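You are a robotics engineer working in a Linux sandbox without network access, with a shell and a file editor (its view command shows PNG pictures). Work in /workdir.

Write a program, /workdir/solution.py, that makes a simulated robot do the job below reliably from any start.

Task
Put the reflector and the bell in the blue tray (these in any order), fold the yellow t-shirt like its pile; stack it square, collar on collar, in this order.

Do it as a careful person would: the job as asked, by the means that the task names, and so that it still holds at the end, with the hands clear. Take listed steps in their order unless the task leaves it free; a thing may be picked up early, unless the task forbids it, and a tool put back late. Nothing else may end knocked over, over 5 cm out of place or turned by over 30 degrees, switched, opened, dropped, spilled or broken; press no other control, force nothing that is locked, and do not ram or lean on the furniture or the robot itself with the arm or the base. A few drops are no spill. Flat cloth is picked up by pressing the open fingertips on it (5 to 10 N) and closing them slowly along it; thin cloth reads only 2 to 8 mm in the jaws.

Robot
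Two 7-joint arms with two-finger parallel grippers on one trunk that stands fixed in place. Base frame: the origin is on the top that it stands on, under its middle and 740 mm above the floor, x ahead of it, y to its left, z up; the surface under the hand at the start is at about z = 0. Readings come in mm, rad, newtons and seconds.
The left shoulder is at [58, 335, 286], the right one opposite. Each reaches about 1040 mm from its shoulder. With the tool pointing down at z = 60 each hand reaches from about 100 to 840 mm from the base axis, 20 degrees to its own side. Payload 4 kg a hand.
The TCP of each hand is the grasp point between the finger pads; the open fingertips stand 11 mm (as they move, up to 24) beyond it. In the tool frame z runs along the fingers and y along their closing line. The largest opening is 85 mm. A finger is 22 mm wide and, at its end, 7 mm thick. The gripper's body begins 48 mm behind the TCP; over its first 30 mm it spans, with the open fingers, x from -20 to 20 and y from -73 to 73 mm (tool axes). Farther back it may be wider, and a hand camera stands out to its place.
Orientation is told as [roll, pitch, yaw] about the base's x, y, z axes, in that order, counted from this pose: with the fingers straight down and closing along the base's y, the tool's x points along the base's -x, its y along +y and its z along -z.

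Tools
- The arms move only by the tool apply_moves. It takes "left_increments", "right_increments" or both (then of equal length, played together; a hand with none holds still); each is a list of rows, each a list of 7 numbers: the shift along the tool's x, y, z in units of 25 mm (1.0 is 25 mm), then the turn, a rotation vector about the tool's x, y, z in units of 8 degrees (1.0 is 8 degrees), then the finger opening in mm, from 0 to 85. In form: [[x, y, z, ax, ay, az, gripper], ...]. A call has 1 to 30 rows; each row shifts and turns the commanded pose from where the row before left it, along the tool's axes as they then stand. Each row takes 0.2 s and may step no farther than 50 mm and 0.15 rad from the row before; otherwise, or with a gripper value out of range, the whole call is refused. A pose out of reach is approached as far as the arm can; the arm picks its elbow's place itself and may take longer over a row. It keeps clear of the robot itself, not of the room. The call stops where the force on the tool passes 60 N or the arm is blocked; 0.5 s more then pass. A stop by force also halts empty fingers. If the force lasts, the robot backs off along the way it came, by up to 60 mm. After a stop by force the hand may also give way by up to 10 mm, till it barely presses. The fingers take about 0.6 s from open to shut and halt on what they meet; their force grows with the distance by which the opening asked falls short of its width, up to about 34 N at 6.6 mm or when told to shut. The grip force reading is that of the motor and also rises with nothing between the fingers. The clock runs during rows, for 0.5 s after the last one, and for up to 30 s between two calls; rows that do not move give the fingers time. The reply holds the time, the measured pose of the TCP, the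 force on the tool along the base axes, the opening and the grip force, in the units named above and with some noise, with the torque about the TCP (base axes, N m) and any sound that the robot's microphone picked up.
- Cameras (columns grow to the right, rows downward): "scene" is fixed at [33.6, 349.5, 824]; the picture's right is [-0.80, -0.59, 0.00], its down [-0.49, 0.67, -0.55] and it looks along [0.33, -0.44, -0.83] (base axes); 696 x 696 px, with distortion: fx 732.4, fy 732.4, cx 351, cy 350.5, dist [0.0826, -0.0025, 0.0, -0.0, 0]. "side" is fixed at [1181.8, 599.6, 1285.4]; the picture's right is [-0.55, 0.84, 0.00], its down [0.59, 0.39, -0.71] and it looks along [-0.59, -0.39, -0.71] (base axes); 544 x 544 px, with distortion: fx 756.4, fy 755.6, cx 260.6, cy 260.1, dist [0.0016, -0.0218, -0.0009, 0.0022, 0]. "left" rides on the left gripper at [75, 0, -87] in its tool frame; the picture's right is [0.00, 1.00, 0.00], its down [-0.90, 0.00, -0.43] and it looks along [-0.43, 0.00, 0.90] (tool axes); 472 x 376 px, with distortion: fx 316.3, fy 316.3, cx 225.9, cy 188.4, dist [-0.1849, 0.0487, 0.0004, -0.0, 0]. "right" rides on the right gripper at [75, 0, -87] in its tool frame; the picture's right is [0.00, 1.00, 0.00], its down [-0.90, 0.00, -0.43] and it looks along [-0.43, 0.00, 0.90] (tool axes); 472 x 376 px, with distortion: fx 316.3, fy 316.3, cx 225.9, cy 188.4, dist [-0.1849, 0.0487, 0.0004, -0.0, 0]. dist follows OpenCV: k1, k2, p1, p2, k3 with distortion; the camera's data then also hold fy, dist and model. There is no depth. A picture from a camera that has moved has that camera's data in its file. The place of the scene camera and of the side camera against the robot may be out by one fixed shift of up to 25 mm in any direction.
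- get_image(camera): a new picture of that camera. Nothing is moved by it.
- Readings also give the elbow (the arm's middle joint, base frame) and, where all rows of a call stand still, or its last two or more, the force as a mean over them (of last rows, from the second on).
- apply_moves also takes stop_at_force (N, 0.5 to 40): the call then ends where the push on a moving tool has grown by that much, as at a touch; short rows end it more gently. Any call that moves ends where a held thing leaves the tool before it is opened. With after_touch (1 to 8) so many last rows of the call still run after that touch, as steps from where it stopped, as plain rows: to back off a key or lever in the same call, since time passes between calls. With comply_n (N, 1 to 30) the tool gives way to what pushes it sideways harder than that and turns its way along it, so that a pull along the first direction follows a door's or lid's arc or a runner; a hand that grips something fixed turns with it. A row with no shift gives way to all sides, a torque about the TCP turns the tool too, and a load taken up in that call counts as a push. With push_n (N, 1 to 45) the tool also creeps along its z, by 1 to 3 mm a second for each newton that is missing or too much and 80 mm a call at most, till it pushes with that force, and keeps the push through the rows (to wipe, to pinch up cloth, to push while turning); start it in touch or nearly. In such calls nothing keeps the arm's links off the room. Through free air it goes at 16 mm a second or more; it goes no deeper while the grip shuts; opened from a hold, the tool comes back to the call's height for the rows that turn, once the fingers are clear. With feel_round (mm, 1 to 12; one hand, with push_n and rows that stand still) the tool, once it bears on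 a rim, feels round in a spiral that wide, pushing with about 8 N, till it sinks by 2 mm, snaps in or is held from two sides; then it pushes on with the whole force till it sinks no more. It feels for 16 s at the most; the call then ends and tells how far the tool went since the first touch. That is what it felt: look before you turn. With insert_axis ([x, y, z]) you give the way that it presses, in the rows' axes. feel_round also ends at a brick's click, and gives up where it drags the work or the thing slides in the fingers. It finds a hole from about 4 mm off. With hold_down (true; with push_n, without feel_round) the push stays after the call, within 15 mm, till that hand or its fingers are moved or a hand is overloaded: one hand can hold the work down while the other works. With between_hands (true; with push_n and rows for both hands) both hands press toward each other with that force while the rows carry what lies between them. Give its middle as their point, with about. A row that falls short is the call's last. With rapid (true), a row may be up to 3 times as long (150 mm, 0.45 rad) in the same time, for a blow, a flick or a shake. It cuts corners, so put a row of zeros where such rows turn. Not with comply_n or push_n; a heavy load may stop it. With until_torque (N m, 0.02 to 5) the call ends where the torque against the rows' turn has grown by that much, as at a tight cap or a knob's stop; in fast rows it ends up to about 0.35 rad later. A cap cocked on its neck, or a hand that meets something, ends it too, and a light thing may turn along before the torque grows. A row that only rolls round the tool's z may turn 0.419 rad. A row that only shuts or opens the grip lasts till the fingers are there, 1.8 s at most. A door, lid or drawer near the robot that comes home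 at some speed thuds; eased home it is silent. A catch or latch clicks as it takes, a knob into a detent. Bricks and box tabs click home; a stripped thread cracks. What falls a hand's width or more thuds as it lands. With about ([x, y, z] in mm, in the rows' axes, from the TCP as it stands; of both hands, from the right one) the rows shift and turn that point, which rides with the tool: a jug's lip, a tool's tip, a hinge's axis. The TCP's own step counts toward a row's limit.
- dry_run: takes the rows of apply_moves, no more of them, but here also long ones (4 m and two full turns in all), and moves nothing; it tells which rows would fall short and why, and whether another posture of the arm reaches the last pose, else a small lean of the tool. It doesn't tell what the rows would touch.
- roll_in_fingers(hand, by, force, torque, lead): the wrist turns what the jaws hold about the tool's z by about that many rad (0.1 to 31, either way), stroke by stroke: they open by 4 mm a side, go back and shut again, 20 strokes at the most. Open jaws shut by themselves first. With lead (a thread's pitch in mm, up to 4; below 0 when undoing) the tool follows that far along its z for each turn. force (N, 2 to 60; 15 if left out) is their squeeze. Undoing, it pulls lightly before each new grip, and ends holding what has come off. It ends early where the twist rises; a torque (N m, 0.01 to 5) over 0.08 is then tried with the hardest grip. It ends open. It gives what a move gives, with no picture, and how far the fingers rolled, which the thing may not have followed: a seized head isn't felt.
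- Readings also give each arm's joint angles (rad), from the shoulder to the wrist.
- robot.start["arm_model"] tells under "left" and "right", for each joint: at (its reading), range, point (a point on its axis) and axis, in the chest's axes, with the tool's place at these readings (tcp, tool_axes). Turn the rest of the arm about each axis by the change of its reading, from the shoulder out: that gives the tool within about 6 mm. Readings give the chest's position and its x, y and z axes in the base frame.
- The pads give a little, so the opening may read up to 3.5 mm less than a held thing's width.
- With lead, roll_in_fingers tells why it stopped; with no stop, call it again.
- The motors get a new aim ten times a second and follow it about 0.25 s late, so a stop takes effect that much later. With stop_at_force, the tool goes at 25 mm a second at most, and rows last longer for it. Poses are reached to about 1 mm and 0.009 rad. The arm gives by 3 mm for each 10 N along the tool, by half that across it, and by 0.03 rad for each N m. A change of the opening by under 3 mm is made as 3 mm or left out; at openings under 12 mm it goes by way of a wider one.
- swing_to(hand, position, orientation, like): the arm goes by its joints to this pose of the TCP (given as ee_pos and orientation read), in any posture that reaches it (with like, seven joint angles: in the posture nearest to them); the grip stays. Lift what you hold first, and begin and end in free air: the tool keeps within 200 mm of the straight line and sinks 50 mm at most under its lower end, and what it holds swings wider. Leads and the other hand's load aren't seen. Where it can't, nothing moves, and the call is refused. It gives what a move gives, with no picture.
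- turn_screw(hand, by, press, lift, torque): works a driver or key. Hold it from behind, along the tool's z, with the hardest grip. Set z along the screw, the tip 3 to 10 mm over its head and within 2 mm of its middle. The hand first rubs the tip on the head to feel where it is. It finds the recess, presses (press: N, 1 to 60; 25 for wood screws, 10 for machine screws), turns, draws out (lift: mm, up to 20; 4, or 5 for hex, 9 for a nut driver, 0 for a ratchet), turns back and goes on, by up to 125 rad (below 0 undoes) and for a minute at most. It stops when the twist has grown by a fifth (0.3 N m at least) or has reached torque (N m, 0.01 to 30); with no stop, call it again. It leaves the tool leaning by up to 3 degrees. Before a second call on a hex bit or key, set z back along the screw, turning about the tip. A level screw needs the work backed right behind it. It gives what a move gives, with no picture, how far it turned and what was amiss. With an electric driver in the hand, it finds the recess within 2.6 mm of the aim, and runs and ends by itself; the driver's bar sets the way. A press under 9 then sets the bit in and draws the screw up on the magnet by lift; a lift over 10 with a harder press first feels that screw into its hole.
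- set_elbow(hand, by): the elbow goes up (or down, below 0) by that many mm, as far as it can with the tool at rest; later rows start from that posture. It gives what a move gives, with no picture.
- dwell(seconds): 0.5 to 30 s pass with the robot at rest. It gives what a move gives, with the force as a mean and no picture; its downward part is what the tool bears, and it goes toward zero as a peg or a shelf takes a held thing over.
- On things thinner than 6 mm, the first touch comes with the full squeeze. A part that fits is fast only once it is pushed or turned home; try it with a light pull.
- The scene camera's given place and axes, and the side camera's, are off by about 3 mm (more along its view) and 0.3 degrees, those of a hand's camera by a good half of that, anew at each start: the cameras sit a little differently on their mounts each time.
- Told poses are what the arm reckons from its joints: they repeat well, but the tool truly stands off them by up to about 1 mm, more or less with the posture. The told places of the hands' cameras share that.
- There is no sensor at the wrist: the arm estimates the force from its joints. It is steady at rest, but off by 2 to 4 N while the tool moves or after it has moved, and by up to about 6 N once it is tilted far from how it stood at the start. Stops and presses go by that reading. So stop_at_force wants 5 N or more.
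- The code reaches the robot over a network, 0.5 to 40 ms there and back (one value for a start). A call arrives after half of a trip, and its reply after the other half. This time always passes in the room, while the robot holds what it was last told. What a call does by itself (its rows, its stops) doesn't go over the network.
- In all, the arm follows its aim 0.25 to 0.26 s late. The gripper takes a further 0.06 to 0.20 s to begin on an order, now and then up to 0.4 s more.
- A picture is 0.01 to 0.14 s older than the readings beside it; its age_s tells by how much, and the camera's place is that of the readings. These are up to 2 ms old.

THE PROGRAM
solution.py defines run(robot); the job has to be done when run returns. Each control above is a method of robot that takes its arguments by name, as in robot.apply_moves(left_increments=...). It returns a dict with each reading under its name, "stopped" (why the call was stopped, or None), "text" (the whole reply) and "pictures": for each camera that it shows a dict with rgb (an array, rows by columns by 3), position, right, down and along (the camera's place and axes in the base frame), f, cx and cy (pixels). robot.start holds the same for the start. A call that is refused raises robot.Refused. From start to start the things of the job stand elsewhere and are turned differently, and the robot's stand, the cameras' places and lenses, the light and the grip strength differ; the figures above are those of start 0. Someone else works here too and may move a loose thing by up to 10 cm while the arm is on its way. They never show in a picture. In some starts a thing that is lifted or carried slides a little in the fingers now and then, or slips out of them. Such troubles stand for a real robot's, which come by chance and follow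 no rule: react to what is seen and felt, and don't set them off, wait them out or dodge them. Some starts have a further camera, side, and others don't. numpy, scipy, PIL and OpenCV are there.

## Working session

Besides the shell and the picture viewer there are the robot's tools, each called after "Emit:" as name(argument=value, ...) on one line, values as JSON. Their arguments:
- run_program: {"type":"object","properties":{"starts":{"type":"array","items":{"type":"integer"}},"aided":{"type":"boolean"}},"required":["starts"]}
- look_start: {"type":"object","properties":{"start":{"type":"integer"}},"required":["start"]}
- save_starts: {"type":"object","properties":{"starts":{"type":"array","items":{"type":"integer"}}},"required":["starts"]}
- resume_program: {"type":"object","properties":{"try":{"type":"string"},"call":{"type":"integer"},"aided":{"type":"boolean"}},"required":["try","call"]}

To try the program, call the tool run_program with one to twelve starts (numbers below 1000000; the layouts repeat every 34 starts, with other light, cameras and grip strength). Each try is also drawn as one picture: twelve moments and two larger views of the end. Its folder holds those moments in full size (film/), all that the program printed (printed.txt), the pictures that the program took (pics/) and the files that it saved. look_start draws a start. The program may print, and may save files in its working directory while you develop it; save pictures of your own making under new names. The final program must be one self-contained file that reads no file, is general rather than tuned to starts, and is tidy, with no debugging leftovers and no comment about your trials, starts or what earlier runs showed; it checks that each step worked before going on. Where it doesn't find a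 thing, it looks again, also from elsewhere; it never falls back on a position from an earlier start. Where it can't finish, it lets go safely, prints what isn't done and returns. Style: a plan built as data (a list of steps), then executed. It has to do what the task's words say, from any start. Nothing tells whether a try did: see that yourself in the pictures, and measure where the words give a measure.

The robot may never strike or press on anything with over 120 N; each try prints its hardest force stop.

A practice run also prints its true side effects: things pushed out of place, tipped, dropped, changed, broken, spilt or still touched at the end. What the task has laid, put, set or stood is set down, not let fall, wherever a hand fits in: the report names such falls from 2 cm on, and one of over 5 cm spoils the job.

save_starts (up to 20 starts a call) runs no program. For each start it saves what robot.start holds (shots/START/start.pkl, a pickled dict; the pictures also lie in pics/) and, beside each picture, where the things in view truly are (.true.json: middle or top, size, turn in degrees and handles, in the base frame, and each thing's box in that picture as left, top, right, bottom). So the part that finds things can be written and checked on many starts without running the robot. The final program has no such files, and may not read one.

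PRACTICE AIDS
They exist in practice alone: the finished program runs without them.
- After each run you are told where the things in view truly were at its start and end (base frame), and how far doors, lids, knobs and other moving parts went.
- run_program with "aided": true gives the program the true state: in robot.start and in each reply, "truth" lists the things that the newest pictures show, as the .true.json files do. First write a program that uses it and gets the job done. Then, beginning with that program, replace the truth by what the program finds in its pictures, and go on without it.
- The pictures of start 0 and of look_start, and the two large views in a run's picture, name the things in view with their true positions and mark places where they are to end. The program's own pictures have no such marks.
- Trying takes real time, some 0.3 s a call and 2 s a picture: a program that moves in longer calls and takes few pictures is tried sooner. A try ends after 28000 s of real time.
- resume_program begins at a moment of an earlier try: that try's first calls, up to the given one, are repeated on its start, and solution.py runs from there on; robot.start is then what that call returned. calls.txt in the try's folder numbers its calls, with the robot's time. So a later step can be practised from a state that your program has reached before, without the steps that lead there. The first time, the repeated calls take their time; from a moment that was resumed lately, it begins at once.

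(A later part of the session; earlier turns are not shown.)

```bash
cd /workdir; cat src/a_head.py src/b_arm.py
```

```text
"""Put the reflector and the bell in the tray, fold the t-shirt and stack it on its pile.

Lengths are in mm and angles in rad, in the robot's base frame. A hand's pose is the array
(x, y, z, yaw, lean_x, lean_y): the place of the shut fingertips, the turn about the vertical,
and the angle by which the fingers point away from straight down, as a vector on the table.
"""
import contextlib
import itertools
from dataclasses import dataclass, field, replace

import cv2
import numpy as np
from scipy import ndimage
from scipy.optimize import least_squares
from scipy.spatial.transform import Rotation

HANDS = ("left", "right")
SIDE = {"left": 1.0, "right": -1.0}
OTHER = {"left": "right", "right": "left"}


class Setback(Exception):
    """A step did not go as planned; the scene has to be looked at again."""


class Rumpled(Setback):
    """The shirt has lost its shape and has to be spread out again."""


def unit(v):
    v = np.asarray(v, float)
    return v / np.maximum(np.linalg.norm(v, axis=-1, keepdims=True), 1e-9)


def heading(angle):
    return np.stack([np.cos(angle), np.sin(angle)], -1)


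def bearing(v):
    v = np.asarray(v, float)
    return np.arctan2(v[..., 1], v[..., 0])


def across(v):
    """A vector on the table, turned left by a right angle."""
    v = np.asarray(v, float)
    return np.stack([-v[..., 1], v[..., 0]], -1)


def turned(vectors, angle):
    return np.cos(angle)[..., None] * vectors + np.sin(angle)[..., None] * across(vectors)


def wrap(angle, period=2 * np.pi):
    return (angle + period / 2) % period - period / 2


def over(value):
    return np.maximum(value, 0.0)


def at_height(xy, z):
    return np.array([xy[0], xy[1], z], float)


@dataclass
class Box:
    """An upright box on the table: its length lies along the direction angle."""
    middle: np.ndarray
    angle: float
    length: float
    width: float
    height: float = 0.0

    def local(self, xy):
        d = np.asarray(xy, float)[..., :2] - self.middle
        axis = heading(self.angle)
        return np.stack([d @ axis, d @ across(axis)], -1)

    def point(self, along, aside=0.0):
        axis = heading(self.angle)
        return self.middle + np.multiply.outer(along, axis) + np.multiply.outer(aside, across(axis))

    def corners(self):
        return self.point(np.array([1, 1, -1, -1]) * self.length / 2, np.array([1, -1, -1, 1]) * self.width / 2)

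    def distance(self, xy):
        """Distance from the outline; negative inside."""
        d = np.abs(self.local(xy)) - [self.length / 2, self.width / 2]
        return np.linalg.norm(over(d), axis=-1) + np.minimum(d.max(-1), 0)


# ---------------------------------------------------------------- the arms' geometry

TOOL_DOWN = np.diag([-1.0, 1.0, -1.0])
UPPER_ARM, FOREARM, WRIST_TO_TCP, TCP_TO_TIP = 421.0, 314.0, 309.5, 24.0
SHOULDER = {hand: np.array([60.0, 330.0 * SIDE[hand], 286.0]) for hand in HANDS}
# Balls (x, y, z, radius) that cover a hand, in its tool frame; the first are the fingers.
HAND_BALLS = np.array([
    (0, 0, 0, 24), (0, 36, -45, 31), (0, -36, -45, 31), (0, 0, -95, 45), (-45, 0, -95, 32), (75, 0, -87, 27),
    (55, 22, -175, 34), (55, -22, -175, 34), (0, 0, -160, 44), (0, 0, -235, 50), (0, 0, -310, 58)], float)
ARM_RADII = np.concatenate([HAND_BALLS[:, 3], [52, 52, 52, 65, 60, 58, 58, 58]])
COLUMN_BALLS = {hand: np.array([(*SHOULDER[hand][:2], z, r) for z, r in
                                ((30, 50), (90, 50), (150, 54), (215, 64), (286, 72))]) for hand in HANDS}
UPPER_ARM_BALLS = {hand: np.array([(*SHOULDER[hand][:2], z, 65) for z in (370, 450)]) for hand in HANDS}
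MAST_BALLS = np.array([(0, 0, 25, 55), (0, 0, 75, 58)] + [(-15, 0, z, 40) for z in range(130, 900, 60)], float)
# A hand's tilts: the pitch about its closing line, and then the roll about the level line across that.
TILTS = np.radians(list(itertools.product(np.arange(-67.5, 68, 7.5), np.arange(-105, 106, 15))))
BODY_MARGIN, TOO_TIGHT = 6.0, 30.0
SCOOP_LEAN = 0.16       # how much a hand leans to scoop up an edge, so that its outer finger runs along the table


@dataclass
class Limits:
    """The things that the hands keep clear of, and the poses (hand, pose) that an arm did not get to."""
    boxes: list = field(default_factory=list)
    missed: list = field(default_factory=list)


def tool_axes(pose):
    """The tool's axes, as the columns of a matrix, for any array of poses."""
    flat = np.reshape(pose, (-1, 6))
    zero = np.zeros(len(flat))
    lean = Rotation.from_rotvec(np.stack([flat[:, 5], -flat[:, 4], zero], -1)).as_matrix()
    yaw = Rotation.from_rotvec(np.stack([zero, zero, flat[:, 3]], -1)).as_matrix()
    return (lean @ yaw @ TOOL_DOWN).reshape(np.shape(pose)[:-1] + (3, 3))


def tcp_of(pose):
    return pose[..., :3] - TCP_TO_TIP * tool_axes(pose)[..., 2]


def easy_yaw(hand, xy):
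    """The yaw that leaves the last joint in the middle of its range."""
    return bearing(np.asarray(xy)[..., :2] - SHOULDER[hand][:2]) + SIDE[hand] * np.pi


def yaw_and_lean(axes, rough_yaw=0.0):
    lean = unit(axes[:2, 2]) * np.arccos(np.clip(-axes[2, 2], -1, 1))
    upright = Rotation.from_rotvec([-lean[1], lean[0], 0]).as_matrix() @ axes
    return np.array([rough_yaw + wrap(bearing(-upright[:2, 0]) - rough_yaw), *lean])


TILT_POSES = np.array([yaw_and_lean(Rotation.from_euler("yx", [-pitch, roll]).as_matrix() @ TOOL_DOWN)
                       for pitch, roll in TILTS])


def pose_from_reading(hand, reading):
    axes = Rotation.from_euler("xyz", reading[hand + "_orientation"]).as_matrix() @ TOOL_DOWN
    tip = np.array(reading[hand + "_ee_pos"]) + TCP_TO_TIP * axes[:, 2]
    rough_yaw = easy_yaw(hand, tip) - SIDE[hand] * reading[hand + "_joint angles"][6]
    return np.concatenate([tip, yaw_and_lean(axes, rough_yaw)])


def posture(hand, pose):
    """The arm with its elbow up: joint angles, shoulder-to-wrist distance and covering balls."""
    axes = tool_axes(pose)
    tool_x, tool_z = axes[..., 0], axes[..., 2]
    tcp = pose[..., :3] - TCP_TO_TIP * tool_z
    wrist = tcp - WRIST_TO_TCP * tool_z
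    reach = wrist - SHOULDER[hand]
    span = np.linalg.norm(reach, axis=-1)
    held = np.clip(span, 200, UPPER_ARM + FOREARM - 1)
    swing = bearing(reach)
    out = np.concatenate([heading(swing), np.zeros(swing.shape + (1,))], -1)
    aside = np.cross([0.0, 0.0, 1.0], out)
    lift = (np.arctan2(np.hypot(reach[..., 0], reach[..., 1]), reach[..., 2])
            - np.arccos((UPPER_ARM ** 2 + held ** 2 - FOREARM ** 2) / (2 * UPPER_ARM * held)))
    bend = np.arccos((held ** 2 - UPPER_ARM ** 2 - FOREARM ** 2) / (2 * UPPER_ARM * FOREARM))
    elbow = SHOULDER[hand] + UPPER_ARM * (np.sin(lift)[..., None] * out + np.cos(lift)[..., None] * [0, 0, 1.0])
    fore = unit(wrist - elbow)
    twist = np.arctan2((tool_z * aside).sum(-1), (tool_z * np.cross(aside, fore)).sum(-1))
    nod = np.arccos(np.clip((fore * tool_z).sum(-1), -1, 1))
    hinge = unit(np.cross(fore, tool_z))
    rough = pose[..., 3] - swing - SIDE[hand] * np.pi
    exact = np.arctan2((tool_x * hinge).sum(-1), (tool_x * np.cross(tool_z, hinge)).sum(-1))
    roll = rough + wrap(exact - rough)
    joints = np.stack([-SIDE[hand] * swing, lift, 0 * lift, bend, twist, nod, -SIDE[hand] * roll], -1)
    links = ([wrist + k * (elbow - wrist) for k in (0.25, 0.5, 0.75, 1.0)]
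             + [elbow + k * (SHOULDER[hand] - elbow) for k in (0.2, 0.4, 0.6, 0.8)])
    balls = np.concatenate([tcp[..., None, :] + np.swapaxes(axes @ HAND_BALLS[:, :3].T, -1, -2),
                            np.stack(links, -2)], -2)
    return joints, span, balls


def gap(balls, radii, others, other_radii):
    """The least distance between two sets of balls."""
    a, b = balls.astype(np.float32), others.astype(np.float32)
    squared = (a * a).sum(-1)[..., :, None] + (b * b).sum(-1)[..., None, :] - 2 * a @ np.swapaxes(b, -1, -2)
    return (np.sqrt(over(squared)) - (radii[:, None] + other_radii).astype(np.float32)).min((-1, -2))


def crowding(clearance, wanted):
    return (over(wanted - clearance) / wanted) ** 2 * 10 + over(-clearance) * 4


def strain(hand, pose, limits):
    """How near poses come to joint limits, singular postures and fixed things; also the arm's balls."""
    joints, span, balls = posture(hand, pose)
    lift, twist, nod, roll = joints[..., 1], joints[..., 4], joints[..., 5], joints[..., 6]
    cost = 10 * ((over(275 - span) / 18) ** 2 + (over(span - 700) / 15) ** 2 + (over(0.2 - lift) / 0.1) ** 2
                 + (over(0.55 - nod) / 0.12) ** 2 + (over(nod - 1.8) / 0.12) ** 2
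                 + (over(np.abs(twist) - 0.8 - over(span - 600) / 70) / 0.3) ** 2
                 + (over(np.abs(roll) - 2.3) / 0.25) ** 2)
    fixed = np.concatenate([MAST_BALLS, COLUMN_BALLS[OTHER[hand]], UPPER_ARM_BALLS[OTHER[hand]]])
    own, count = COLUMN_BALLS[hand], len(HAND_BALLS)
    cost += 2 * crowding(gap(balls, ARM_RADII, fixed[:, :3], fixed[:, 3]) - BODY_MARGIN, 16)
    cost += 2 * crowding(gap(balls[..., :count, :], ARM_RADII[:count], own[:, :3], own[:, 3]) - BODY_MARGIN, 16)
    body, radii = balls[..., 1:count, :], ARM_RADII[1:count]
    room = body[..., 2] - radii
    for missed in (missed for owner, missed in limits.missed if owner == hand):
        cost += 20 * over(1 - np.linalg.norm((pose - missed) / [200, 200, 250, 0.7, 0.4, 0.4], axis=-1))
    for box in limits.boxes:
        room = np.minimum(room, np.hypot(over(box.distance(body)), over(body[..., 2] - box.height)) - radii)
    return cost + crowding(room.min(-1), 10), balls


def finger_squeeze(pose, opening, boxes):
    """By how much the opened fingers come too near to the boxes that stand higher than their tips."""
    sides = np.outer([1, -1], opening / 2 + np.array([0, 14])).ravel()
    outline = np.array(list(itertools.product((-11, 0, 11), sides, (0, -30))))
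    points = pose[..., None, :3] + np.swapaxes(tool_axes(pose) @ outline.T, -1, -2)
    return sum(over(6 - box.distance(points).min(-1)) * (box.height > pose[..., 2] + 10) for box in boxes)


@dataclass
class Track:
    """Where one hand's fingertips go, and what is asked of the hand's orientation on the way."""
    points: np.ndarray
    closing: float              # the wished direction of the closing line at the first point
    insist: float               # how much that direction matters
    steady: np.ndarray          # how much it matters from point to point that no pitching twists the cloth
    turns: np.ndarray = 0.0     # the hand's turn since the first point
    leans: np.ndarray = 0.0     # the wished lean
    rolls: np.ndarray = 0.8     # the greatest roll; at the first point there is none, so both fingertips bear alike
    hangs: np.ndarray = 0.0     # how far the cloth hangs; a pinch taken askew is then pitched to let it hang straight
    drawback: float = 0.0       # how much worse this track is for the cloth than the best of its kind
    opening: float = 36.0       # of the fingers as they come down
    scoop: np.ndarray = (0, 0)  # the way in which one finger comes in over the cloth's edge while the other stays


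def sweep_of(pose, scoop):
    """The closing line's direction that agrees with a scoop; zero where there is none."""
    line = unit(tool_axes(pose)[..., :2, 1])
    return np.sign(line @ scoop)[..., None] * line


def opened(pose, opening, scoop):
    """The pose in which the finger that stays during a scoop stands where it does when the fingers are shut."""
    shifted = pose.copy()
    shifted[..., :2] -= sweep_of(pose, scoop) * over(opening - 6) / 2
    return shifted


class Choices:
    """All orientations that a hand could take along a track, with their own cost."""

    def __init__(self, hand, track, limits):
        easy = easy_yaw(hand, track.points[0])
        yaws = easy + wrap(track.closing + np.pi / 2 - easy, np.pi / 12) + np.arange(-10, 11) * np.pi / 12
        first = track.insist * np.sin(yaws + np.pi / 2 - track.closing) ** 2 + 0.15 * (yaws - easy) ** 2
        self.first, yaws = first[first < TOO_TIGHT], yaws[first < TOO_TIGHT]
        self.tilts, self.poses, self.costs, self.balls = [], [], [], []
        self.steady = np.broadcast_to(track.steady, len(track.points) - 1)
        turns, hangs = (np.broadcast_to(values, len(track.points)) for values in (track.turns, track.hangs))
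        self.pitching = np.outer(np.diff(hangs), -np.arcsin(np.cos(track.closing - yaws)))[..., None, None]
        leans = np.broadcast_to(track.leans, (len(track.points), 2))
        rolls = np.broadcast_to(track.rolls, len(track.points)) * (np.arange(len(track.points)) > 0)
        for point, turn, wished, roll in zip(track.points, turns, leans, rolls):
            allowed = np.abs(TILTS[:, 1]) <= roll
            yaw = (yaws + turn)[:, None]
            poses = np.zeros((len(yaws), allowed.sum(), 6))
            poses[..., :3], poses[..., 3] = point, yaw + TILT_POSES[allowed, 0]
            poses[..., 4:] = turned(TILT_POSES[allowed, 1:], yaw)
            weight = 9.0 if wished.any() or not roll else 2.0
            unwished = weight * ((poses[..., 4:] - wished) ** 2).sum(-1)
            scoop = (0, 0) if self.poses else track.scoop
            poses[..., 4:] += SCOOP_LEAN * sweep_of(poses, scoop)
            open_poses = opened(poses, track.opening, scoop)
            cost, balls = strain(hand, open_poses, limits)
            if not self.poses:
                cost += 4 * len(track.points) * finger_squeeze(open_poses, track.opening, limits.boxes)
            self.tilts.append(TILTS[allowed])
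            self.poses.append(poses)
            self.costs.append(cost + unwished)
            self.balls.append(balls)

    def best(self, other=None):
        """The cheapest smooth choice beside the other arm's balls: poses, balls, own cost, crowding."""
        total, links, meeting = self.first[:, None], [], []
        for k, tilts in enumerate(self.tilts):
            meeting.append(0 * self.costs[k] if other is None
                           else crowding(gap(self.balls[k], ARM_RADII, other[k], ARM_RADII), 35))
            if k:
                change = tilts[:, None] - self.tilts[k - 1]
                twist = np.abs(change[..., 0] - self.pitching[k - 1])
                options = total[:, None, :] + self.steady[k - 1] * twist + 4.0 * change[..., 1] ** 2
                links.append(options.argmin(-1))
                total = options.min(-1)
            total = total + self.costs[k] + meeting[k]
        yaw, tilt = np.unravel_index(total.argmin(), total.shape)
        cost, chosen = total[yaw, tilt], [tilt]
        for link in reversed(links):
            chosen.insert(0, link[yaw, chosen[0]])
        met = sum(m[yaw, t] for m, t in zip(meeting, chosen))
        return (np.array([p[yaw, t] for p, t in zip(self.poses, chosen)]),
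                [b[yaw, t] for b, t in zip(self.balls, chosen)], cost - met, met)


def orient(tracks, limits):
    """Poses for the hands along their tracks, and the cost per point."""
    choices = {hand: Choices(hand, track, limits) for hand, track in tracks.items()}
    count = len(next(iter(tracks.values())).points)
    if len(tracks) == 1:
        (hand, choice), = choices.items()
        poses, _, cost, _ = choice.best()
        return {hand: poses}, cost / count
    results = []
    for hand in HANDS:
        picked = {hand: choices[hand].best()}
        for _ in range(3):
            hand = OTHER[hand]
            picked[hand] = choices[hand].best(picked[OTHER[hand]][1])
        results.append(({h: picked[h][0] for h in HANDS},
                        (sum(picked[h][2] for h in HANDS) + picked[hand][3]) / count))
    return min(results, key=lambda result: result[1])


def worst_strain(paths, limits):
    """The highest strain of both arms along paths of equal length, between their points too."""
    fine = {hand: np.concatenate([p[:1]] + [np.linspace(a, b, 4)[1:] for a, b in zip(p, p[1:])])
            for hand, p in paths.items()}
    cost, balls = zip(*(strain(hand, fine[hand], limits) for hand in HANDS))
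    return float((np.maximum(*cost) + crowding(gap(balls[0], ARM_RADII, balls[1], ARM_RADII), 35)).max())
```

```bash
cd /workdir; cat src/c_move.py src/f_scene.py
```

```text
# ---------------------------------------------------------------- moving the arms

ROW_SHIFT, ROW_TURN, ROWS_PER_CALL = 46.0, 0.135, 30
OPEN, CLEAR_HEIGHT = 85.0, 150.0
LEAN_CHANGES = np.array([(0, 0, 0, 0, *change) for change in itertools.product(np.linspace(-0.4, 0.4, 5), repeat=2)])


def raised(pose, height):
    return pose + [0, 0, height, 0, 0, 0]


def in_free_air(pose, height=CLEAR_HEIGHT):
    """A pose lifted to a height; near the table a leaning hand is drawn back along its fingers."""
    back = pose[4:] * over(min(height, CLEAR_HEIGHT) - pose[2])
    return pose + [*-back, over(height - pose[2]), 0, 0, 0]


def eased(hand, pose, limits):
    """A pose with its lean changed as far as that spares the arm."""
    poses = pose + LEAN_CHANGES
    return poses[(strain(hand, poses, limits)[0] + 15 * np.linalg.norm(LEAN_CHANGES, axis=1)).argmin()]


def steps_along(way):
    """The shifts and the turns from each pose to the next, in the tool's axes."""
    axes = tool_axes(way)
    back = np.swapaxes(axes[:-1], 1, 2)
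    return (back @ np.diff(tcp_of(way), axis=0)[..., None])[..., 0], Rotation.from_matrix(back @ axes[1:]).as_rotvec()


def to_polar(hand, pose):
    """A pose as seen from the shoulder: bearing, radius, height, yaw off the easy one, lean out and aside."""
    out = pose[:2] - SHOULDER[hand][:2]
    angle = bearing(out)
    return np.array([angle, np.linalg.norm(out), pose[2], pose[3] - easy_yaw(hand, pose), *turned(pose[4:], -angle)])


def from_polar(hand, polar):
    polar = np.asarray(polar, float)
    angle = polar[..., 0]
    return np.concatenate([SHOULDER[hand][:2] + polar[..., 1:2] * heading(angle), polar[..., 2:3],
                           (angle + SIDE[hand] * np.pi + polar[..., 3])[..., None],
                           turned(polar[..., 4:], angle)], -1)


def route(hand, start, goal, height, limits):
    """Poses that lead up from start, round the shoulder and down to goal."""
    near = np.linalg.norm(goal[:2] - start[:2]) < 30 and np.abs(goal[3:] - start[3:]).max() < 0.2
    ends = [to_polar(hand, pose if near else eased(hand, in_free_air(pose, height), limits)) for pose in (start, goal)]
    return np.concatenate([[start], from_polar(hand, np.linspace(*ends, 4)), [goal]])


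class Arms:
    """Both arms: the poses they were sent to, and the moves from there."""

    def __init__(self, robot):
        self.robot = robot
        self.limits = Limits()
        self.grip = {hand: OPEN for hand in HANDS}
        self.rows = {hand: [] for hand in HANDS}
        self.busy = set()
        self.camera_gains = {}
        self.reading = robot.start
        self.pose = self.measured()

    def measured(self):
        return {hand: pose_from_reading(hand, self.reading) for hand in HANDS}

    def width(self, hand):
        return self.reading[hand + "_gripper_width"]

    def call(self, control, **arguments):
        try:
            self.reading = getattr(self.robot, control)(**arguments)
        except self.robot.Refused as refusal:
            self.pose = self.measured()
            raise Setback(f"{control} was refused: {refusal}")

    def add(self, poses=None, grips=None, step=ROW_SHIFT, rows=1):
        """Append rows that lead straight to the poses; the openings hold from the first of them."""
        poses, grips = poses or {}, grips or {}
        for hand, pose in poses.items():
            shift, turn = 8 * np.linalg.norm(steps_along(np.linspace(self.pose[hand], pose, 9)), axis=-1).max(-1)
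            rows = max(rows, int(np.ceil(shift / step)), int(np.ceil(turn / ROW_TURN)))
        if not rows:
            return
        self.grip.update(grips)
        self.busy.update(poses, grips)
        for hand in HANDS:
            way = np.linspace(self.pose[hand], poses.get(hand, self.pose[hand]), rows + 1)
            shifts, turns = steps_along(way)
            self.rows[hand] += np.column_stack([shifts / 25, np.degrees(turns) / 8, [self.grip[hand]] * rows]).tolist()
            self.pose[hand] = way[-1]

    def play(self, exact=True, **options):
        """Run the rows collected so far; tells whether the hands arrived, as they have to if exact is set."""
        rows, busy = self.rows, self.busy or set(HANDS)
        self.rows, self.busy = {hand: [] for hand in HANDS}, set()
        stopped = None
        for first in range(0, len(rows["left"]), ROWS_PER_CALL):
            part = {hand: rows[hand][first:first + ROWS_PER_CALL] for hand in busy}
            self.call("apply_moves", **{hand + "_increments": part[hand] for hand in busy}, **options)
            stopped = self.reading["stopped"]
            if stopped or "out of reach" in self.reading["text"]:
                break
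        measured = self.measured()
        arrived = not stopped and all(np.linalg.norm(tcp_of(measured[hand]) - tcp_of(self.pose[hand])) < 12
                                      for hand in busy)
        if options or not arrived:
            self.pose.update({hand: measured[hand] for hand in busy})
        if exact and not arrived:
            raise Setback(f"the move ended early: {stopped or 'out of reach'}")
        return arrived

    def follow(self, paths, step=ROW_SHIFT):
        for poses in zip(*paths.values()):
            moved = {hand: pose for hand, pose in zip(paths, poses) if np.abs(pose - self.pose[hand]).max() > 1e-6}
            self.add(moved, step=step, rows=0)

    def lift(self, hands, height, step=ROW_SHIFT):
        self.add({hand: eased(hand, in_free_air(self.pose[hand], height), self.limits) for hand in hands}, step=step)
        self.play(exact=False)

    def swing(self, hand, pose):
        """Go to a pose by the joints, in the posture with the elbow up; tells whether there was a way."""
        turn = Rotation.from_matrix(tool_axes(pose) @ TOOL_DOWN).as_euler("xyz")
        try:
            self.call("swing_to", hand=hand, position=tcp_of(pose).tolist(), orientation=turn.tolist(),
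                      like=posture(hand, pose)[0].tolist())
        except Setback:
            return False
        self.pose[hand] = self.measured()[hand]
        return True

    def aside(self, hand, others, sight=None):
        """A resting pose that is clear of the other hand's poses and of the balls in sight."""
        polar = np.array([(SIDE[hand] * angle, radius, z, 0, 0, 0) for angle in np.radians(np.arange(-20, 91, 15))
                          for radius in (350, 480) for z in (240, 380)])
        poses = np.concatenate([[self.pose[hand]], from_polar(hand, polar)])
        cost, balls = strain(hand, poses, self.limits)
        other = posture(OTHER[hand], np.reshape(others, (-1, 6)))[2]
        cost += crowding(gap(balls[:, None], ARM_RADII, other[None], ARM_RADII).min(1), 90)
        if sight is not None:
            cost += crowding(gap(balls, ARM_RADII, sight, np.full(len(sight), 25.0)), 20)
        cost += np.linalg.norm(poses[:, :3] - self.pose[hand][:3], axis=1) / 300 + over(CLEAR_HEIGHT - poses[:, 2])
        return poses[cost.argmin()]

    def free_way(self, goals):
        """The easiest paths through free air to the goals; None if there are none."""
        orders = [[goals]]
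        for first in HANDS:
            second = OTHER[first]
            out_of_the_way = self.aside(second, route(first, self.pose[first], goals[first], CLEAR_HEIGHT, self.limits))
            orders.append([{first: goals[first]}, {second: goals[second]}])
            orders.append([{second: out_of_the_way}, {first: goals[first]}, {second: goals[second]}])
        options = []
        for order, height in itertools.product(orders, (CLEAR_HEIGHT, 300.0)):
            at, legs = dict(self.pose), []
            for leg in order:
                legs.append({hand: route(hand, at[hand], leg.get(hand, at[hand]), height, self.limits)
                             for hand in HANDS})
                at.update(leg)
            paths = {hand: np.concatenate([leg[hand] for leg in legs]) for hand in HANDS}
            options.append((worst_strain(paths, self.limits) + 2 * len(order) + height / 150, paths))
        cost, paths = min(options, key=lambda option: option[0])
        now = worst_strain({hand: self.pose[hand][None] for hand in HANDS}, self.limits)
        return paths if cost < 4 * TOO_TIGHT + now else None

    def go_home(self):
        """Lift both hands and bring each arm before its shoulder, with its elbow up."""
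        self.pose = self.measured()
        self.lift(HANDS, CLEAR_HEIGHT)
        homes = {hand: from_polar(hand, [0, 400, 330, 0, 0, 0]) for hand in HANDS}
        left_over = [hand for hand in sorted(HANDS, key=lambda hand: -SIDE[hand] * self.pose[hand][1])
                     if not self.swing(hand, homes[hand])]
        if left_over:
            self.follow(self.free_way(homes)
                        or {hand: route(hand, self.pose[hand], homes[hand], 300, self.limits) for hand in HANDS})
            self.play(exact=False)
        for hand in left_over:
            self.swing(hand, homes[hand])

    def travel(self, goals, grips):
        """Go through free air to the goals, setting the openings on the way; if that fails, by way of home."""
        goals = {**self.pose, **goals}
        for second_try in (False, True):
            if second_try:
                self.go_home()
            paths = self.free_way(goals)
            if paths:
                self.follow({hand: path[:2] for hand, path in paths.items()})
                self.grip.update(grips)
                self.follow({hand: path[2:] for hand, path in paths.items()})
                self.add(grips=grips)
                if self.play(exact=False):
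                    return
        self.limits.missed += [(hand, goals[hand]) for hand in grips]
        raise Setback("there is no free way for the arms")
# ---------------------------------------------------------------- the scene and the small things

FINDERS = {"tray": (find_tray, 120.0), "pile": (find_pile, 165.0),
           "reflector": (find_reflector, 70.0), "bell": (find_bell, 70.0)}
# The overview: for each picture the hands' (bearing outward in degrees, radius, lean outward in degrees).
OVERVIEW = [{"left": (50, 400, 10), "right": (50, 400, 10)}, {"left": (0, 430, 20), "right": (0, 430, 20)},
            {"left": (-45, 450, 0)}]
SMALL_THINGS = ("reflector", "bell")
CARRY_HEIGHT, TRAY_FLOOR, TRAY_SLOTS = 50.0, 4.0, (38.0, -38.0)


def resting_on(pose):
    """The pose in which a leaning fingertip's lower edge is where the middle of the tip was."""
    return pose + [*(6 * pose[4:]), 7 * np.sin(np.linalg.norm(pose[4:])), 0, 0, 0]


class Scene:
    """The arms and all that has been seen on the table."""

    def __init__(self, robot):
        self.arms = Arms(robot)
        self.sheet = Sheet((-250, -1150), (1050, 1150), 3.5)
        self.views, self.fixed, self.things = [], [], {}
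        self.table = self.seen = self.shirt = self.place = self.frame = self.cloth = None
        self.held = []          # where the hands last let go of the shirt
        self.carries = 0        # how often they have set out to move it
        self.folded = False     # whether folding has begun since the shirt was spread
        self.stacked = None     # the packet's place while it lies on the pile

    def note(self, name, box):
        self.things[name] = box
        self.arms.limits.boxes = self.fixed + [box for name, box in self.things.items() if name in ("tray", "pile")]

    def map_table(self):
        self.table, self.fixed, self.seen = table_map(self.views, self.sheet)
        rear = -np.sign(across(heading(self.table.angle))[0]) * (self.table.width / 2 + 500)
        self.fixed.append(Box(self.table.point(0.0, rear), self.table.angle, 4000.0, 1000.0, 2000.0))

    def spot(self, name, views, sheet):
        allowed = self.table.distance(sheet.xy) < (-22 if name == "bell" else 10)
        if name == "bell":
            allowed &= (sheet.xy[..., 0] > 30) & np.all([box.distance(sheet.xy) > 25 for box in self.fixed], 0)
        return next(filter(None, (FINDERS[name][0](view, sheet, allowed) for view in views)), None)

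    def places_to_search(self, near):
        """Patches that cover the table within reach: first those not seen yet, then those near a place."""
        places = self.sheet.xy[::70, ::70].reshape(-1, 2)
        reach = np.min([np.linalg.norm(places - SHOULDER[hand][:2], axis=1) for hand in HANDS], 0)
        places = places[(self.table.distance(places) < 60) & (places[:, 0] > 100) & (reach < 850)]
        if near is not None:
            return places[np.argsort(np.linalg.norm(places - near, axis=1))]
        return places[np.argsort(self.sheet.read(cv2.blur(self.seen.astype(np.float32), (70, 70)), places))]

    def locate(self, name, hands=HANDS):
        """Measure a thing from close by; search the table if it is not where it was last seen."""
        radius, guess = FINDERS[name][1], self.things.get(name)
        places, views = iter(self.places_to_search(guess and guess.middle)), []
        for _ in range(16):
            if guess is None:
                place = next(places, None)
                if place is None:
                    break
                self.views.append(look_at(self.arms, disc(place, 230), avoid=views))
                self.map_table()
                guess = self.spot(name, self.views[-1:], self.sheet)
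                continue
            views.append(look_at(self.arms, disc(guess.middle, radius), hands=hands, avoid=views))
            box = self.spot(name, views[-1:], Sheet.around(guess.middle, radius + 130, 1.5))
            if box and np.linalg.norm(box.middle - guess.middle) < 30:
                self.note(name, box)
                return box
            guess = box
        raise Setback(f"the {name} was not found")


def overview(scene):
    """Bring the arms into their working posture and take pictures of the whole table."""
    arms = scene.arms
    arms.go_home()
    scene.views = []
    for stands in OVERVIEW:
        arms.travel({hand: from_polar(hand, [SIDE[hand] * np.radians(angle), radius, 450, 0, np.radians(lean), 0])
                     for hand, (angle, radius, lean) in stands.items()}, dict.fromkeys(HANDS, OPEN))
        scene.views += [snap(arms, hand) for hand in stands]


def survey(scene):
    """Find the table and the things on it."""
    overview(scene)
    scene.map_table()
    for name in FINDERS:
        box = scene.spot(name, [Mosaic(scene.views), *scene.views], scene.sheet)
        if box:
            scene.note(name, box)
    scene.locate("pile")
    scene.shirt = spot_shirt(scene)


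def spot_shirt(scene):
    """The box round the largest yellow cloth beside the pile."""
    xy = scene.sheet.xy
    loose = (scene.things["pile"].distance(xy) > 25) & (scene.table.distance(xy) < 30)
    parts = blobs(Colours(*Mosaic(scene.views).top(scene.sheet, 20.0)).yellow & loose, scene.sheet, 9000)
    return enclosing_box(xy[parts[0]], 110.0) if parts else None


def plan_pick(scene, name):
    """The hand, its opening and its poses (take, lift, carry, set down) for putting a thing in the tray."""
    thing, tray = scene.things[name], scene.things["tray"]
    heap = [scene.shirt] if scene.shirt else []
    others = [box for other, box in scene.things.items() if other != name] + heap
    slot = max((tray.point(along) for along in TRAY_SLOTS),
               key=lambda slot: min([box.distance(slot) for box in others if box is not tray] + [60]))
    grips = ([(90, thing.width), (0, thing.length)] if name == "reflector"
             else [(degrees, thing.width) for degrees in (90, 70, 110, 50, 130)])
    points = np.array([at_height(thing.middle, 3), at_height(thing.middle, CARRY_HEIGHT),
                       at_height(slot, CARRY_HEIGHT), at_height(slot, 3 + TRAY_FLOOR)])
    limits, options = Limits(scene.fixed + heap + [scene.things["pile"]], scene.arms.limits.missed), []
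    for (rank, (degrees, width)), hand, flip in itertools.product(enumerate(grips), HANDS, (False, True)):
        closing, opening = thing.angle + np.radians(degrees), min(width + 28, OPEN)
        turn = wrap(tray.angle + np.pi / 2 - closing, np.pi)
        turn -= flip * np.sign(turn) * np.pi
        track = Track(points, closing, 400, 1e4, turn * np.array([0, 0, 1, 1]), rolls=0.0)
        poses, cost = orient({hand: track}, limits)
        cost += over(width - 45) / 5 + rank + abs(turn)
        cost += 3 * finger_squeeze(poses[hand][0], opening, others)
        options.append((cost, hand, opening, width, np.array([resting_on(pose) for pose in poses[hand]])))
    cost, *choice = min(options, key=lambda option: option[0])
    if cost > 3 * TOO_TIGHT:
        raise Setback(f"the {name} is out of reach")
    return choice


def lower(arms, hand, pose, force):
    """Go down to a pose or until something is touched; tells how far above the pose the hand ended."""
    arms.add({hand: pose})
    arms.play(exact=False, stop_at_force=force)
    return arms.pose[hand][2] - pose[2]


def in_tray(scene, name):
    thing = scene.things.get(name)
    return thing is not None and scene.things["tray"].distance(thing.middle) < -15


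def put_in_tray(scene, name):
    arms = scene.arms
    scene.locate("tray")
    scene.locate(name)
    if in_tray(scene, name):
        return
    hand, opening, width, (take, lift, carry, put) = plan_pick(scene, name)
    above = raised(take, 85)
    arms.travel({hand: above, OTHER[hand]: arms.aside(OTHER[hand], [above, take, carry])}, {hand: OPEN})
    view = snap(arms, hand)
    now = scene.spot(name, [view], Sheet.around(take[:2], 150, 1.5))
    slant = np.linalg.norm(view.position[:2] - take[:2]) / view.position[2]
    if now and np.linalg.norm(now.middle - scene.things[name].middle) > 9 + 16 * slant:
        scene.note(name, now)
        raise Setback(f"the {name} has moved")
    arms.add({hand: lift}, {hand: opening})
    arms.play()
    if lower(arms, hand, take, 10) > 6:
        raise Setback(f"the fingers came down on something beside the {name}")
    arms.add(grips={hand: 0.0})
    arms.add(grips={hand: 0.0})
    arms.play()
    held = arms.width(hand)
    if abs(held - width) > 12:
        raise Setback(f"the {name} is not in the fingers")
    arms.add({hand: lift}, step=25)
    arms.add({hand: carry}, step=30)
    arms.play()
    if abs(arms.width(hand) - held) > 8:
        raise Setback(f"the {name} slipped out")
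    if lower(arms, hand, raised(put, -4), 7) > 26:
        arms.add({hand: carry})
        arms.add({hand: lift}, step=30)
        arms.play()
        lower(arms, hand, raised(take, -4), 7)
        raise Setback(f"the way into the tray was not free for the {name}")
    scene.note(name, Box(put[:2], 0.0, *BELL_SIZE))
    arms.add(grips={hand: min(held + 14, OPEN)}, rows=2)
    arms.add({hand: raised(put, 80)}, step=25)
    arms.play()
    scene.locate("tray")
    scene.locate(name)
    if not in_tray(scene, name):
        raise Setback(f"the {name} is not in the tray")


def set_down(arms):
    """Lower whatever the hands hold, right where they are, until it bears on something."""
    arms.pose = arms.measured()
    hands = [hand for hand in HANDS if arms.grip[hand] < 1 and arms.width(hand) > 1]
    if hands:
        arms.add({hand: raised(arms.pose[hand], min(60 - arms.pose[hand][2], 0)) for hand in hands}, step=25)
        arms.play(exact=False, stop_at_force=8)
    for hand in hands:
        lower(arms, hand, resting_on(raised(arms.pose[hand], 4 - arms.pose[hand][2])), 7)


def let_go(arms):
    """Set down whatever the hands hold, open them and lift them clear."""
    set_down(arms)
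    arms.add(grips={hand: min(arms.width(hand) + 24, OPEN) for hand in HANDS if arms.grip[hand] < 30}, rows=2)
    arms.lift(HANDS, 120, step=25)
```

```bash
cd /workdir; cat dev/hooks.py dev/x9.py; d=$(ls -d runs/027* | head -20); echo $d; cat dev/un.py | head -40
```

```text
# ---- experiment
import os, time, pickle
START=int(os.getcwd().split('start')[-1]); VAR=START//34
LOG=open('log.txt','w')
def log(*a): print(*a,file=LOG,flush=True)
_call=Arms.call
def call(self,control,**k):
    t0=time.time(); _call(self,control,**k); r=self.reading
    dev=[np.round(np.linalg.norm(posture(h,pose_from_reading(h,r))[2][14]-r[h+'_elbow'])) for h in HANDS]
    log(self.robot.n,control,'t %.1f real %.0f'%(r['time'],time.time()-t0),r['stopped'],[(h[0],r[h+'_ee_pos'],r[h+'_ft_force'],r[h+'_gripper_width']) for h in HANDS],'elb',*dev)
    if 'reach' in r['text'] or 'block' in str(r['stopped']): log('   TEXT',repr([l for l in r['text'].split('\n') if 'reach' in l or 'short' in l]),[r[h+'_joint angles'] for h in HANDS])
Arms.call=call
TRUTH={}
class Rob:
    def __init__(s,r): s.r=r; s.start=r.start; s.Refused=r.Refused; s.n=0; s.note(r.start)
    def note(s,x):
        for t in x.get('truth',[]):
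            if not (t['name'].startswith('folded') and t['centre'][2]<20): TRUTH[t['name']]=t
    def __getattr__(s,n):
        def f(**k):
            x=getattr(s.r,n)(**k); s.note(x); s.n+=1; return x
        return f
_snap=snap; VIEWS=[]
def snap(arms,hand,*a,**k):
    v=_snap(arms,hand,*a,**k); VIEWS.append(v)
    pickle.dump(dict(v.__dict__,truth=dict(TRUTH)),open('v%03d.pkl'%len(VIEWS),'wb')); log('VIEW',len(VIEWS),hand); return v
_see=see_shirt
def see_shirt(scene,*a,**k):
    c=_see(scene,*a,**k); log('SEE',len(VIEWS),scene.arms.robot.n,round(c.area),c.hidden,scene.frame or scene.place,TRUTH.get('yellow t-shirt',{})); return c
_easiest=easiest
_carry=carry_cloth
def carry_cloth(scene,options,*a,**k):
    p,c,_=_easiest(options,scene.arms.limits)
    log('CARRY',scene.arms.robot.n,round(c,1),{h:np.round(np.r_[q[0,:3],np.degrees(q[0,3:]),q[-1,:3],np.degrees(q[-1,3:])]).tolist() for h,q in p.items()})
    D=lambda v: v.__dict__ if isinstance(v,Box) else v
    pickle.dump(dict(table=D(scene.table),shirt=D(scene.shirt),frame=D(scene.frame),place=D(scene.place),fixed=[b.__dict__ for b in scene.fixed],things={n:b.__dict__ for n,b in scene.things.items()}),open('state%03d.pkl'%scene.arms.robot.n,'wb'))
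    r=_carry(scene,options,*a,**k); log('CARRIED',r)
    if not r: print('LOST',end=' ')
    return r
_pinch=pinch
def pinch(arms,poses,*a,**k):
    r=_pinch(arms,poses,*a,**k); print([arms.width(h) for h in poses],end=' '); return r
def shirt(): T=TRUTH.get('yellow t-shirt',{}); return {k:T.get(k) for k in ('neck','own_corners','top_z')}
_inspect=inspect_stack
def inspect_stack(scene):
    r=_inspect(scene)
    log('INSPECT',len(VIEWS),*[np.round(x).tolist() for x in r],shirt(),TRUTH.get('folded yellow t-shirt')); print('| neck,chest,juts',*[np.round(x).tolist() for x in r],'top',shirt()['top_z'],end=' ')
    return r
_stroke=stroke
def stroke(scene,*a,**k):
    log('STROKE',scene.arms.robot.n,a); _stroke(scene,*a,**k)
PASS=[0]; FORCE=False
class End(Exception): pass
_co=carry_out
def carry_out(scene,step):
    f=step.action; n=f.__name__
    if step is SPREAD: PASS[0]+=1; print('\nPASS',PASS[0],end=' ')
    def g(*a):
        try:
            if FORCE and PASS[0]==2 and n==('stack' if VAR%2 else 'fold_half'): raise Rumpled('forced')
            r=f(*a)
            if FORCE and n=='square_up': raise Rumpled('forced')
            if FORCE and PASS[0]>=3 and step is SPREAD: raise End
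            return r
        except Setback as e: print('SETBACK',n,e); log('SETBACK',type(e).__name__,e); raise
    log('STEP',step.aim); return _co(scene,Step(step.aim,g,step.arguments,step.needs_shape))
_run=run
def run(robot):
    try: _run(Rob(robot))
    except End: pass
    log('END',len(VIEWS),TRUTH)
TRIES_PER_STEP=3
NC=[0]; _cc=carry_cloth
def carry_cloth(*a,**k):
    NC[0]+=1
    if NC[0]>17: print('TOO MANY'); raise End
    return _cc(*a,**k)
runs/027_start692 runs/027_start693 runs/027_start694 runs/027_start695 runs/027_start696 runs/027_start697 runs/027_start698 runs/027_start699 runs/027_start700 runs/027_start701 runs/027_start702 runs/027_start703
# un.py RUN starts: inspection views of unaided runs in the pile's frame
from lib import *
import os,glob
from final import crop
PT=pickle.load(open('/workdir/dev/piles.pkl','rb'))
run=sys.argv[1]; W=int(os.environ.get('W',300)); ims=[]; which=[int(k) for k in os.environ.get('K','-2,-1').split(',')]
for s in sys.argv[2:]:
    V=views(run,s); T=PT.get(int(s)%34)
    st=pickle.load(open(sorted(glob.glob(f'/workdir/runs/{run}_start{s}/state*.pkl'))[-1],'rb'))
    p=S.Box(np.array(T['centre'][:2]),np.radians(T['yaw']+90),229.,189.,42.) if T else S.Box(**st['things']['pile'])
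    I=[int(l.split()[1])-2 for l in open(f'/workdir/runs/{run}_start{s}/log.txt') if l.startswith('INSPECT')]
    ks=[k+j for k in I for j in (0,1)]
    for w in which:
        if w>=len(ks) or not ks: continue
        im,to=crop(V[ks[w]],p,55.,W,165); cv2.polylines(im,[to(p.corners())],True,(0,255,0),1)
        text(im,f"{s}.{w}",s=.5); ims.append(im)
show(ims,int(os.environ.get('C',6)),W,W)
```

```bash
cd /workdir; grep -n -B3 -A1 "SETBACK" runs/027_start700/log.txt | cut -c1-330 | head -60; for s in $(seq 692 703); do echo "== $s"; cut -c1-900 runs/027_start$s/printed.txt | head -12; done
```

```text
39-36 apply_moves t 70.6 real 1 None [('l', [328.8, -287.8, 73.4], [1.0, 0.7, -0.9], 71.2), ('r', [538.7, -288.5, 403.8], [-0.7, -0.2, 0.1], 85.3)] elb 4.0 9.0
40-37 apply_moves t 73.0 real 3 None [('l', [328.8, -288.1, 26.8], [-0.6, -0.2, -0.6], 70.7), ('r', [538.7, -288.5, 403.8], [-0.7, -0.2, 0.1], 85.3)] elb 4.0 9.0
41-38 apply_moves t 74.5 real 1 None [('l', [328.8, -288.0, 26.6], [-0.5, -0.2, -0.5], 0.0), ('r', [538.7, -288.5, 403.8], [-0.6, -0.2, 0.1], 85.3)] elb 4.0 9.0
42:SETBACK Setback the bell is not in the fingers
43-39 apply_moves t 76.6 real 2 None [('l', [329.0, -287.4, 144.5], [0.7, -0.2, -2.7], 23.9), ('r', [538.7, -288.5, 403.8], [-0.6, -0.2, 0.1], 85.3)] elb 4.0 9.0
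--
171-133 apply_moves t 347.8 real 4 None [('l', [271.8, 630.6, 373.3], [-0.7, 1.1, -0.8], 85.3), ('r', [510.9, -164.8, 265.3], [-0.6, 1.9, 0.3], 34.3)] elb 1.0 25.0
172-VIEW 32 left
173-INSPECT 32 [-1.0, -8.0] [-1.0, -0.0] [3.0, 26.0, 8.0, 24.0] {'neck': None, 'own_corners': None, 'top_z': None} None
174:SETBACK Rumpled the shirt does not lie square on the pile
175-135 apply_moves t 349.0 real 1 None [('l', [271.4, 630.7, 373.4], [-0.8, 1.0, -0.8], 85.3), ('r', [510.9, -164.7, 265.4], [-0.6, 1.9, 0.3], 34.3)] elb 1.0 25.0
--
217-163 apply_moves t 447.9 real 11 None [('l', [410.3, 344.7, 94.0], [-0.2, -0.1, -2.0], 37.2), ('r', [121.6, 244.9, 94.1], [-0.6, -0.1, -0.1], 35.6)] elb 95.0 63.0
218-164 apply_moves t 448.8 real 3 None [('l', [403.9, 342.4, 39.8], [-0.4, -0.2, -1.1], 37.2), ('r', [98.6, 252.5, 53.7], [1.2, -2.0, 0.8], 35.6)] elb 92.0 68.0
219-   TEXT ["right hand out of reach, approached as far as the arm can: row 2 (row 2: the arm would meet the robot's body; short by 19.0 mm and 0.0 rad)"] [[-0.386, 0.682, -0.463, 2.046, 0.433, 0.648, -0.572], [1.004, 1.002, -0.321, 1.391, -0.504, 0.883, -1.164]]
220:SETBACK Setback the move ended early: out of reach
221-165 apply_moves t 450.9 real 9 None [('l', [417.7, 344.9, 144.0], [0.0, -0.6, -1.6], 37.2), ('r', [152.3, 234.5, 139.6], [0.2, 0.4, 0.2], 35.6)] elb 89.0 57.0
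--
226-168 apply_moves t 465.1 real 13 None [('l', [413.2, 344.0, 96.5], [0.1, 0.1, -0.3], 37.2), ('r', [122.4, 242.6, 95.2], [0.8, -0.4, -1.5], 35.9)] elb 92.0 64.0
227-169 apply_moves t 466.8 real 9 None [('l', [407.5, 344.0, 38.6], [0.3, 0.9, -0.8], 37.2), ('r', [97.7, 251.3, 48.7], [0.8, -1.0, 0.3], 35.9)] elb 95.0 69.0
228-   TEXT ["right hand out of reach, approached as far as the arm can: row 2 (row 2: the arm would meet the robot's body; short by 12.0 mm and 0.0 rad)"] [[-0.389, 0.691, -0.471, 2.037, 0.454, 0.654, -0.592], [1.0, 1.007, -0.323, 1.403, -0.515, 0.867, -1.148]]
229:SETBACK Setback the move ended early: out of reach
230-170 apply_moves t 468.9 real 9 None [('l', [421.4, 346.2, 144.2], [-0.8, 0.2, -0.6], 37.2), ('r', [154.1, 232.7, 139.1], [1.6, 0.6, 0.0], 35.9)] elb 89.0 56.0
--
235-173 apply_moves t 482.4 real 10 None [('l', [412.7, 344.0, 95.9], [0.1, -0.3, -0.7], 37.2), ('r', [122.0, 244.4, 93.9], [-0.1, -0.2, 0.3], 35.6)] elb 97.0 61.0
236-174 apply_moves t 483.3 real 4 None [('l', [406.4, 341.7, 39.1], [0.7, 0.2, 1.0], 37.2), ('r', [99.9, 251.9, 53.8], [0.6, -1.7, 0.2], 35.6)] elb 93.0 67.0
237-   TEXT ["right hand out of reach, approached as far as the arm can: row 2 (row 2: the arm would meet the robot's body; short by 17.0 mm and 0.0 rad)"] [[-0.379, 0.689, -0.464, 2.035, 0.442, 0.658, -0.593], [1.0, 1.0, -0.321, 1.395, -0.506, 0.883, -1.155]]
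238:SETBACK Setback the move ended early: out of reach
239-175 apply_moves t 485.3 real 9 None [('l', [420.7, 344.9, 145.0], [1.0, -0.5, -2.0], 37.2), ('r', [153.2, 234.2, 139.0], [-0.1, -0.2, -1.1], 35.6)] elb 91.0 57.0
--
242-VIEW 38 right
243-SEE 38 177 118312 0.0 Box(middle=array([ 94.17796009, 101.95762797]), angle=np.float64(0.20033836964621543), length=432.0, width=0, height=0.0) {}
244-CARRY 177 64.2 {'left': [118.0, 170.0, 1.0, 131.0, 47.0, -39.0, 532.0, 160.0, 16.0, 128.0, -8.0, -41.0], 'right': [143.0, 49.0, 1.0, -49.0, 7.0, 6.0, 532.0, 36.0, 16.0, -60.0, -13.0, -8.0]}
245:SETBACK Setback the shirt is out of reach
246-178 apply_moves t 495.4 real 6 None [('l', [532.6, 413.8, 264.1], [1.1, -0.6, -1.0], 37.2), ('r', [206.3, 146.1, 512.0], [0.0, 0.6, -2.2], 85.3)] elb 84.0 27.0
== 692
SETBACK put_in_tray the reflector is not in the fingers

PASS 1 [2.9, 2.5] [1.4, 1.4] [2.2, 2.5] [3.6, 2.5] [2.5, 2.9] [7.2, 7.2] | neck,chest,juts [8.0, 1.0] [11.0, 3.0] [6.0, 5.0, 10.0, -1.0] top None The job is done.
== 693
SETBACK put_in_tray the move ended early: stopped in row 5 (left hand): the held thing left the tool; the commanded pose is now the measured one

PASS 1 [4.0, 2.9] [1.6, 2.4] [1.9, 1.2] LOST [3.1, 2.4] [1.9, 6.0] [7.2, 7.6] | neck,chest,juts [-13.0, -8.0] [-4.0, 0.0] [-11.0, 25.0, 12.0, 20.0] top None | neck,chest,juts [-8.0, -9.0] [6.0, 0.0] [-9.0, 21.0, 12.0, 20.0] top None The job is done.
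== 694

PASS 1 [4.0, 4.7] [2.5, 2.5] [4.7, 2.2] [3.2, 5.0] [2.5, 6.1] [7.2, 7.2] | neck,chest,juts [13.0, 5.0] [5.0, 1.0] [5.0, 12.0, 11.0, 12.0] top None The job is done.
== 695
SETBACK put_in_tray the reflector is not in the fingers

PASS 1 [2.7, 2.3] [4.7, 2.3] [1.6, 2.0] [2.3, 3.9] [2.3, 2.7] [5.9, 6.6] | neck,chest,juts [-3.0, -0.0] [-2.0, 6.0] [-3.0, 16.0, 1.0, 15.0] top None The job is done.
== 696

PASS 1 [5.3, 2.4] [4.1, 2.4] [2.9, 4.1] [5.3, 2.4] [3.1, 4.1] [8.4, 7.9] | neck,chest,juts [-0.0, -1.0] [2.0, 2.0] [-4.0, 3.0, -2.0, 8.0] top None The job is done.
== 697
SETBACK put_in_tray the reflector is not in the fingers

PASS 1 [3.2, 5.8] [6.4, 7.0] [2.9, 5.8] [7.0, 1.9] [1.9, 6.4] [7.7, 7.0] | neck,chest,juts [32.0, -26.0] [37.0, -6.0] [23.0, 5.0, -5.0, 21.0] top None | neck,chest,juts [35.0, -4.0] [41.0, 7.0] [18.0, 2.0, 2.0, 9.0] top None | neck,chest,juts [32.0, -9.0] [35.0, 4.0] [22.0, 5.0, 2.0, 13.0] top None SETBACK square_up the shirt does not lie square on the pile

PASS 2 [3.8, 2.6] [6.7, 6.1] LOST [5.8, 5.8] [6.1, 3.2] [3.2, 6.1] [3.5, 2.6] [6.7, 3.2] [7.0, 5.8] [3.8, 3.2] [9.0, 7.7] | neck,chest,juts [12.0, -12.0] [12.0, -0.0] [11.0, 6.0, -3.0, 16.0] top None The job is done.
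== 698

PASS 1 [4.3, 2.5] [3.2, 4.7] [2.5, 1.4] [3.2, 2.5] [3.6, 4.3] [7.6, 8.6] | neck,chest,juts [7.0, 29.0] [9.0, 11.0] [17.0, 8.0, 13.0, 6.0] top None | neck,chest,juts [11.0, 10.0] [11.0, 3.0] [21.0, 9.0, 1.0, 6.0] top None The job is done.
== 699

PASS 1 [3.6, 2.0] [1.7, 3.3] [3.3, 2.3] [2.3, 2.6] [5.6, 5.6] [7.3, 7.3] | neck,chest,juts [5.0, 54.0] [14.0, 17.0] [15.0, 20.0, 16.0, 12.0] top None | neck,chest,juts [5.0, 30.0] [13.0, 6.0] [17.0, 14.0, 14.0, 12.0] top None | neck,chest,juts [10.0, 6.0] [15.0, -3.0] [19.0, 7.0, 1.0, 12.0] top None The job is done.
== 700
SETBACK put_in_tray the bell is not in the fingers

PASS 1 [3.9, 2.3] [3.6, 3.1] [2.9, 4.4] [2.1, 3.6] [6.5, 4.7] [6.5, 8.1] | neck,chest,juts [-2.0, -28.0] [-1.0, -13.0] [5.0, 25.0, 1.0, 31.0] top None | neck,chest,juts [-1.0, -8.0] [-1.0, -0.0] [3.0, 26.0, 8.0, 24.0] top None SETBACK square_up the shirt does not lie square on the pile

PASS 2 [7.5, 7.3] [4.4, 2.3] [4.7, 1.6] LOST SETBACK fold_side the move ended early: out of reach
SETBACK fold_side the move ended early: out of reach
SETBACK fold_side the move ended early: out of reach

PASS 3 SETBACK spread_shirt the shirt is out of reach
[2.3, 2.3] [2.3, 4.4] [6.0, 2.3] [3.6, 4.4] TOO MANY
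== 701

PASS 1 [3.6, 2.5] [1.4, 2.2] [4.7, 3.2] [2.5, 2.9] [2.2, 3.2] [7.2, 7.9] | neck,chest,juts [11.0, -25.0] [13.0, -5.0] [4.0, 15.0, -1.0, 21.0] top None | neck,chest,juts [20.0, -10.0] [17.0, 1.0] [6.0, 15.0, -2.0, 19.0] top None | neck,chest,juts [9.0, -14.0] [5.0, -1.0] [4.0, 17.0, -1.0, 19.0] top None The job is done.
== 702

PASS 1 [2.0, 4.4] [2.4, 2.8] [2.0, 1.6] [2.4, 2.4] [2.0, 2.4] [6.4, 6.8] | neck,chest,juts [2.0, 14.0] [1.0, 6.0] [3.0, 12.0, 16.0, 4.0] top None The job is done.
== 703

PASS 1 [3.1, 2.3] [2.3, 2.9] [5.2, 2.1] [2.3, 6.8] [2.3, 3.1] [7.5, 6.8] | neck,chest,juts [3.0, -7.0] [4.0, -1.0] [2.0, 15.0, -4.0, 11.0] top None The job is done.
```

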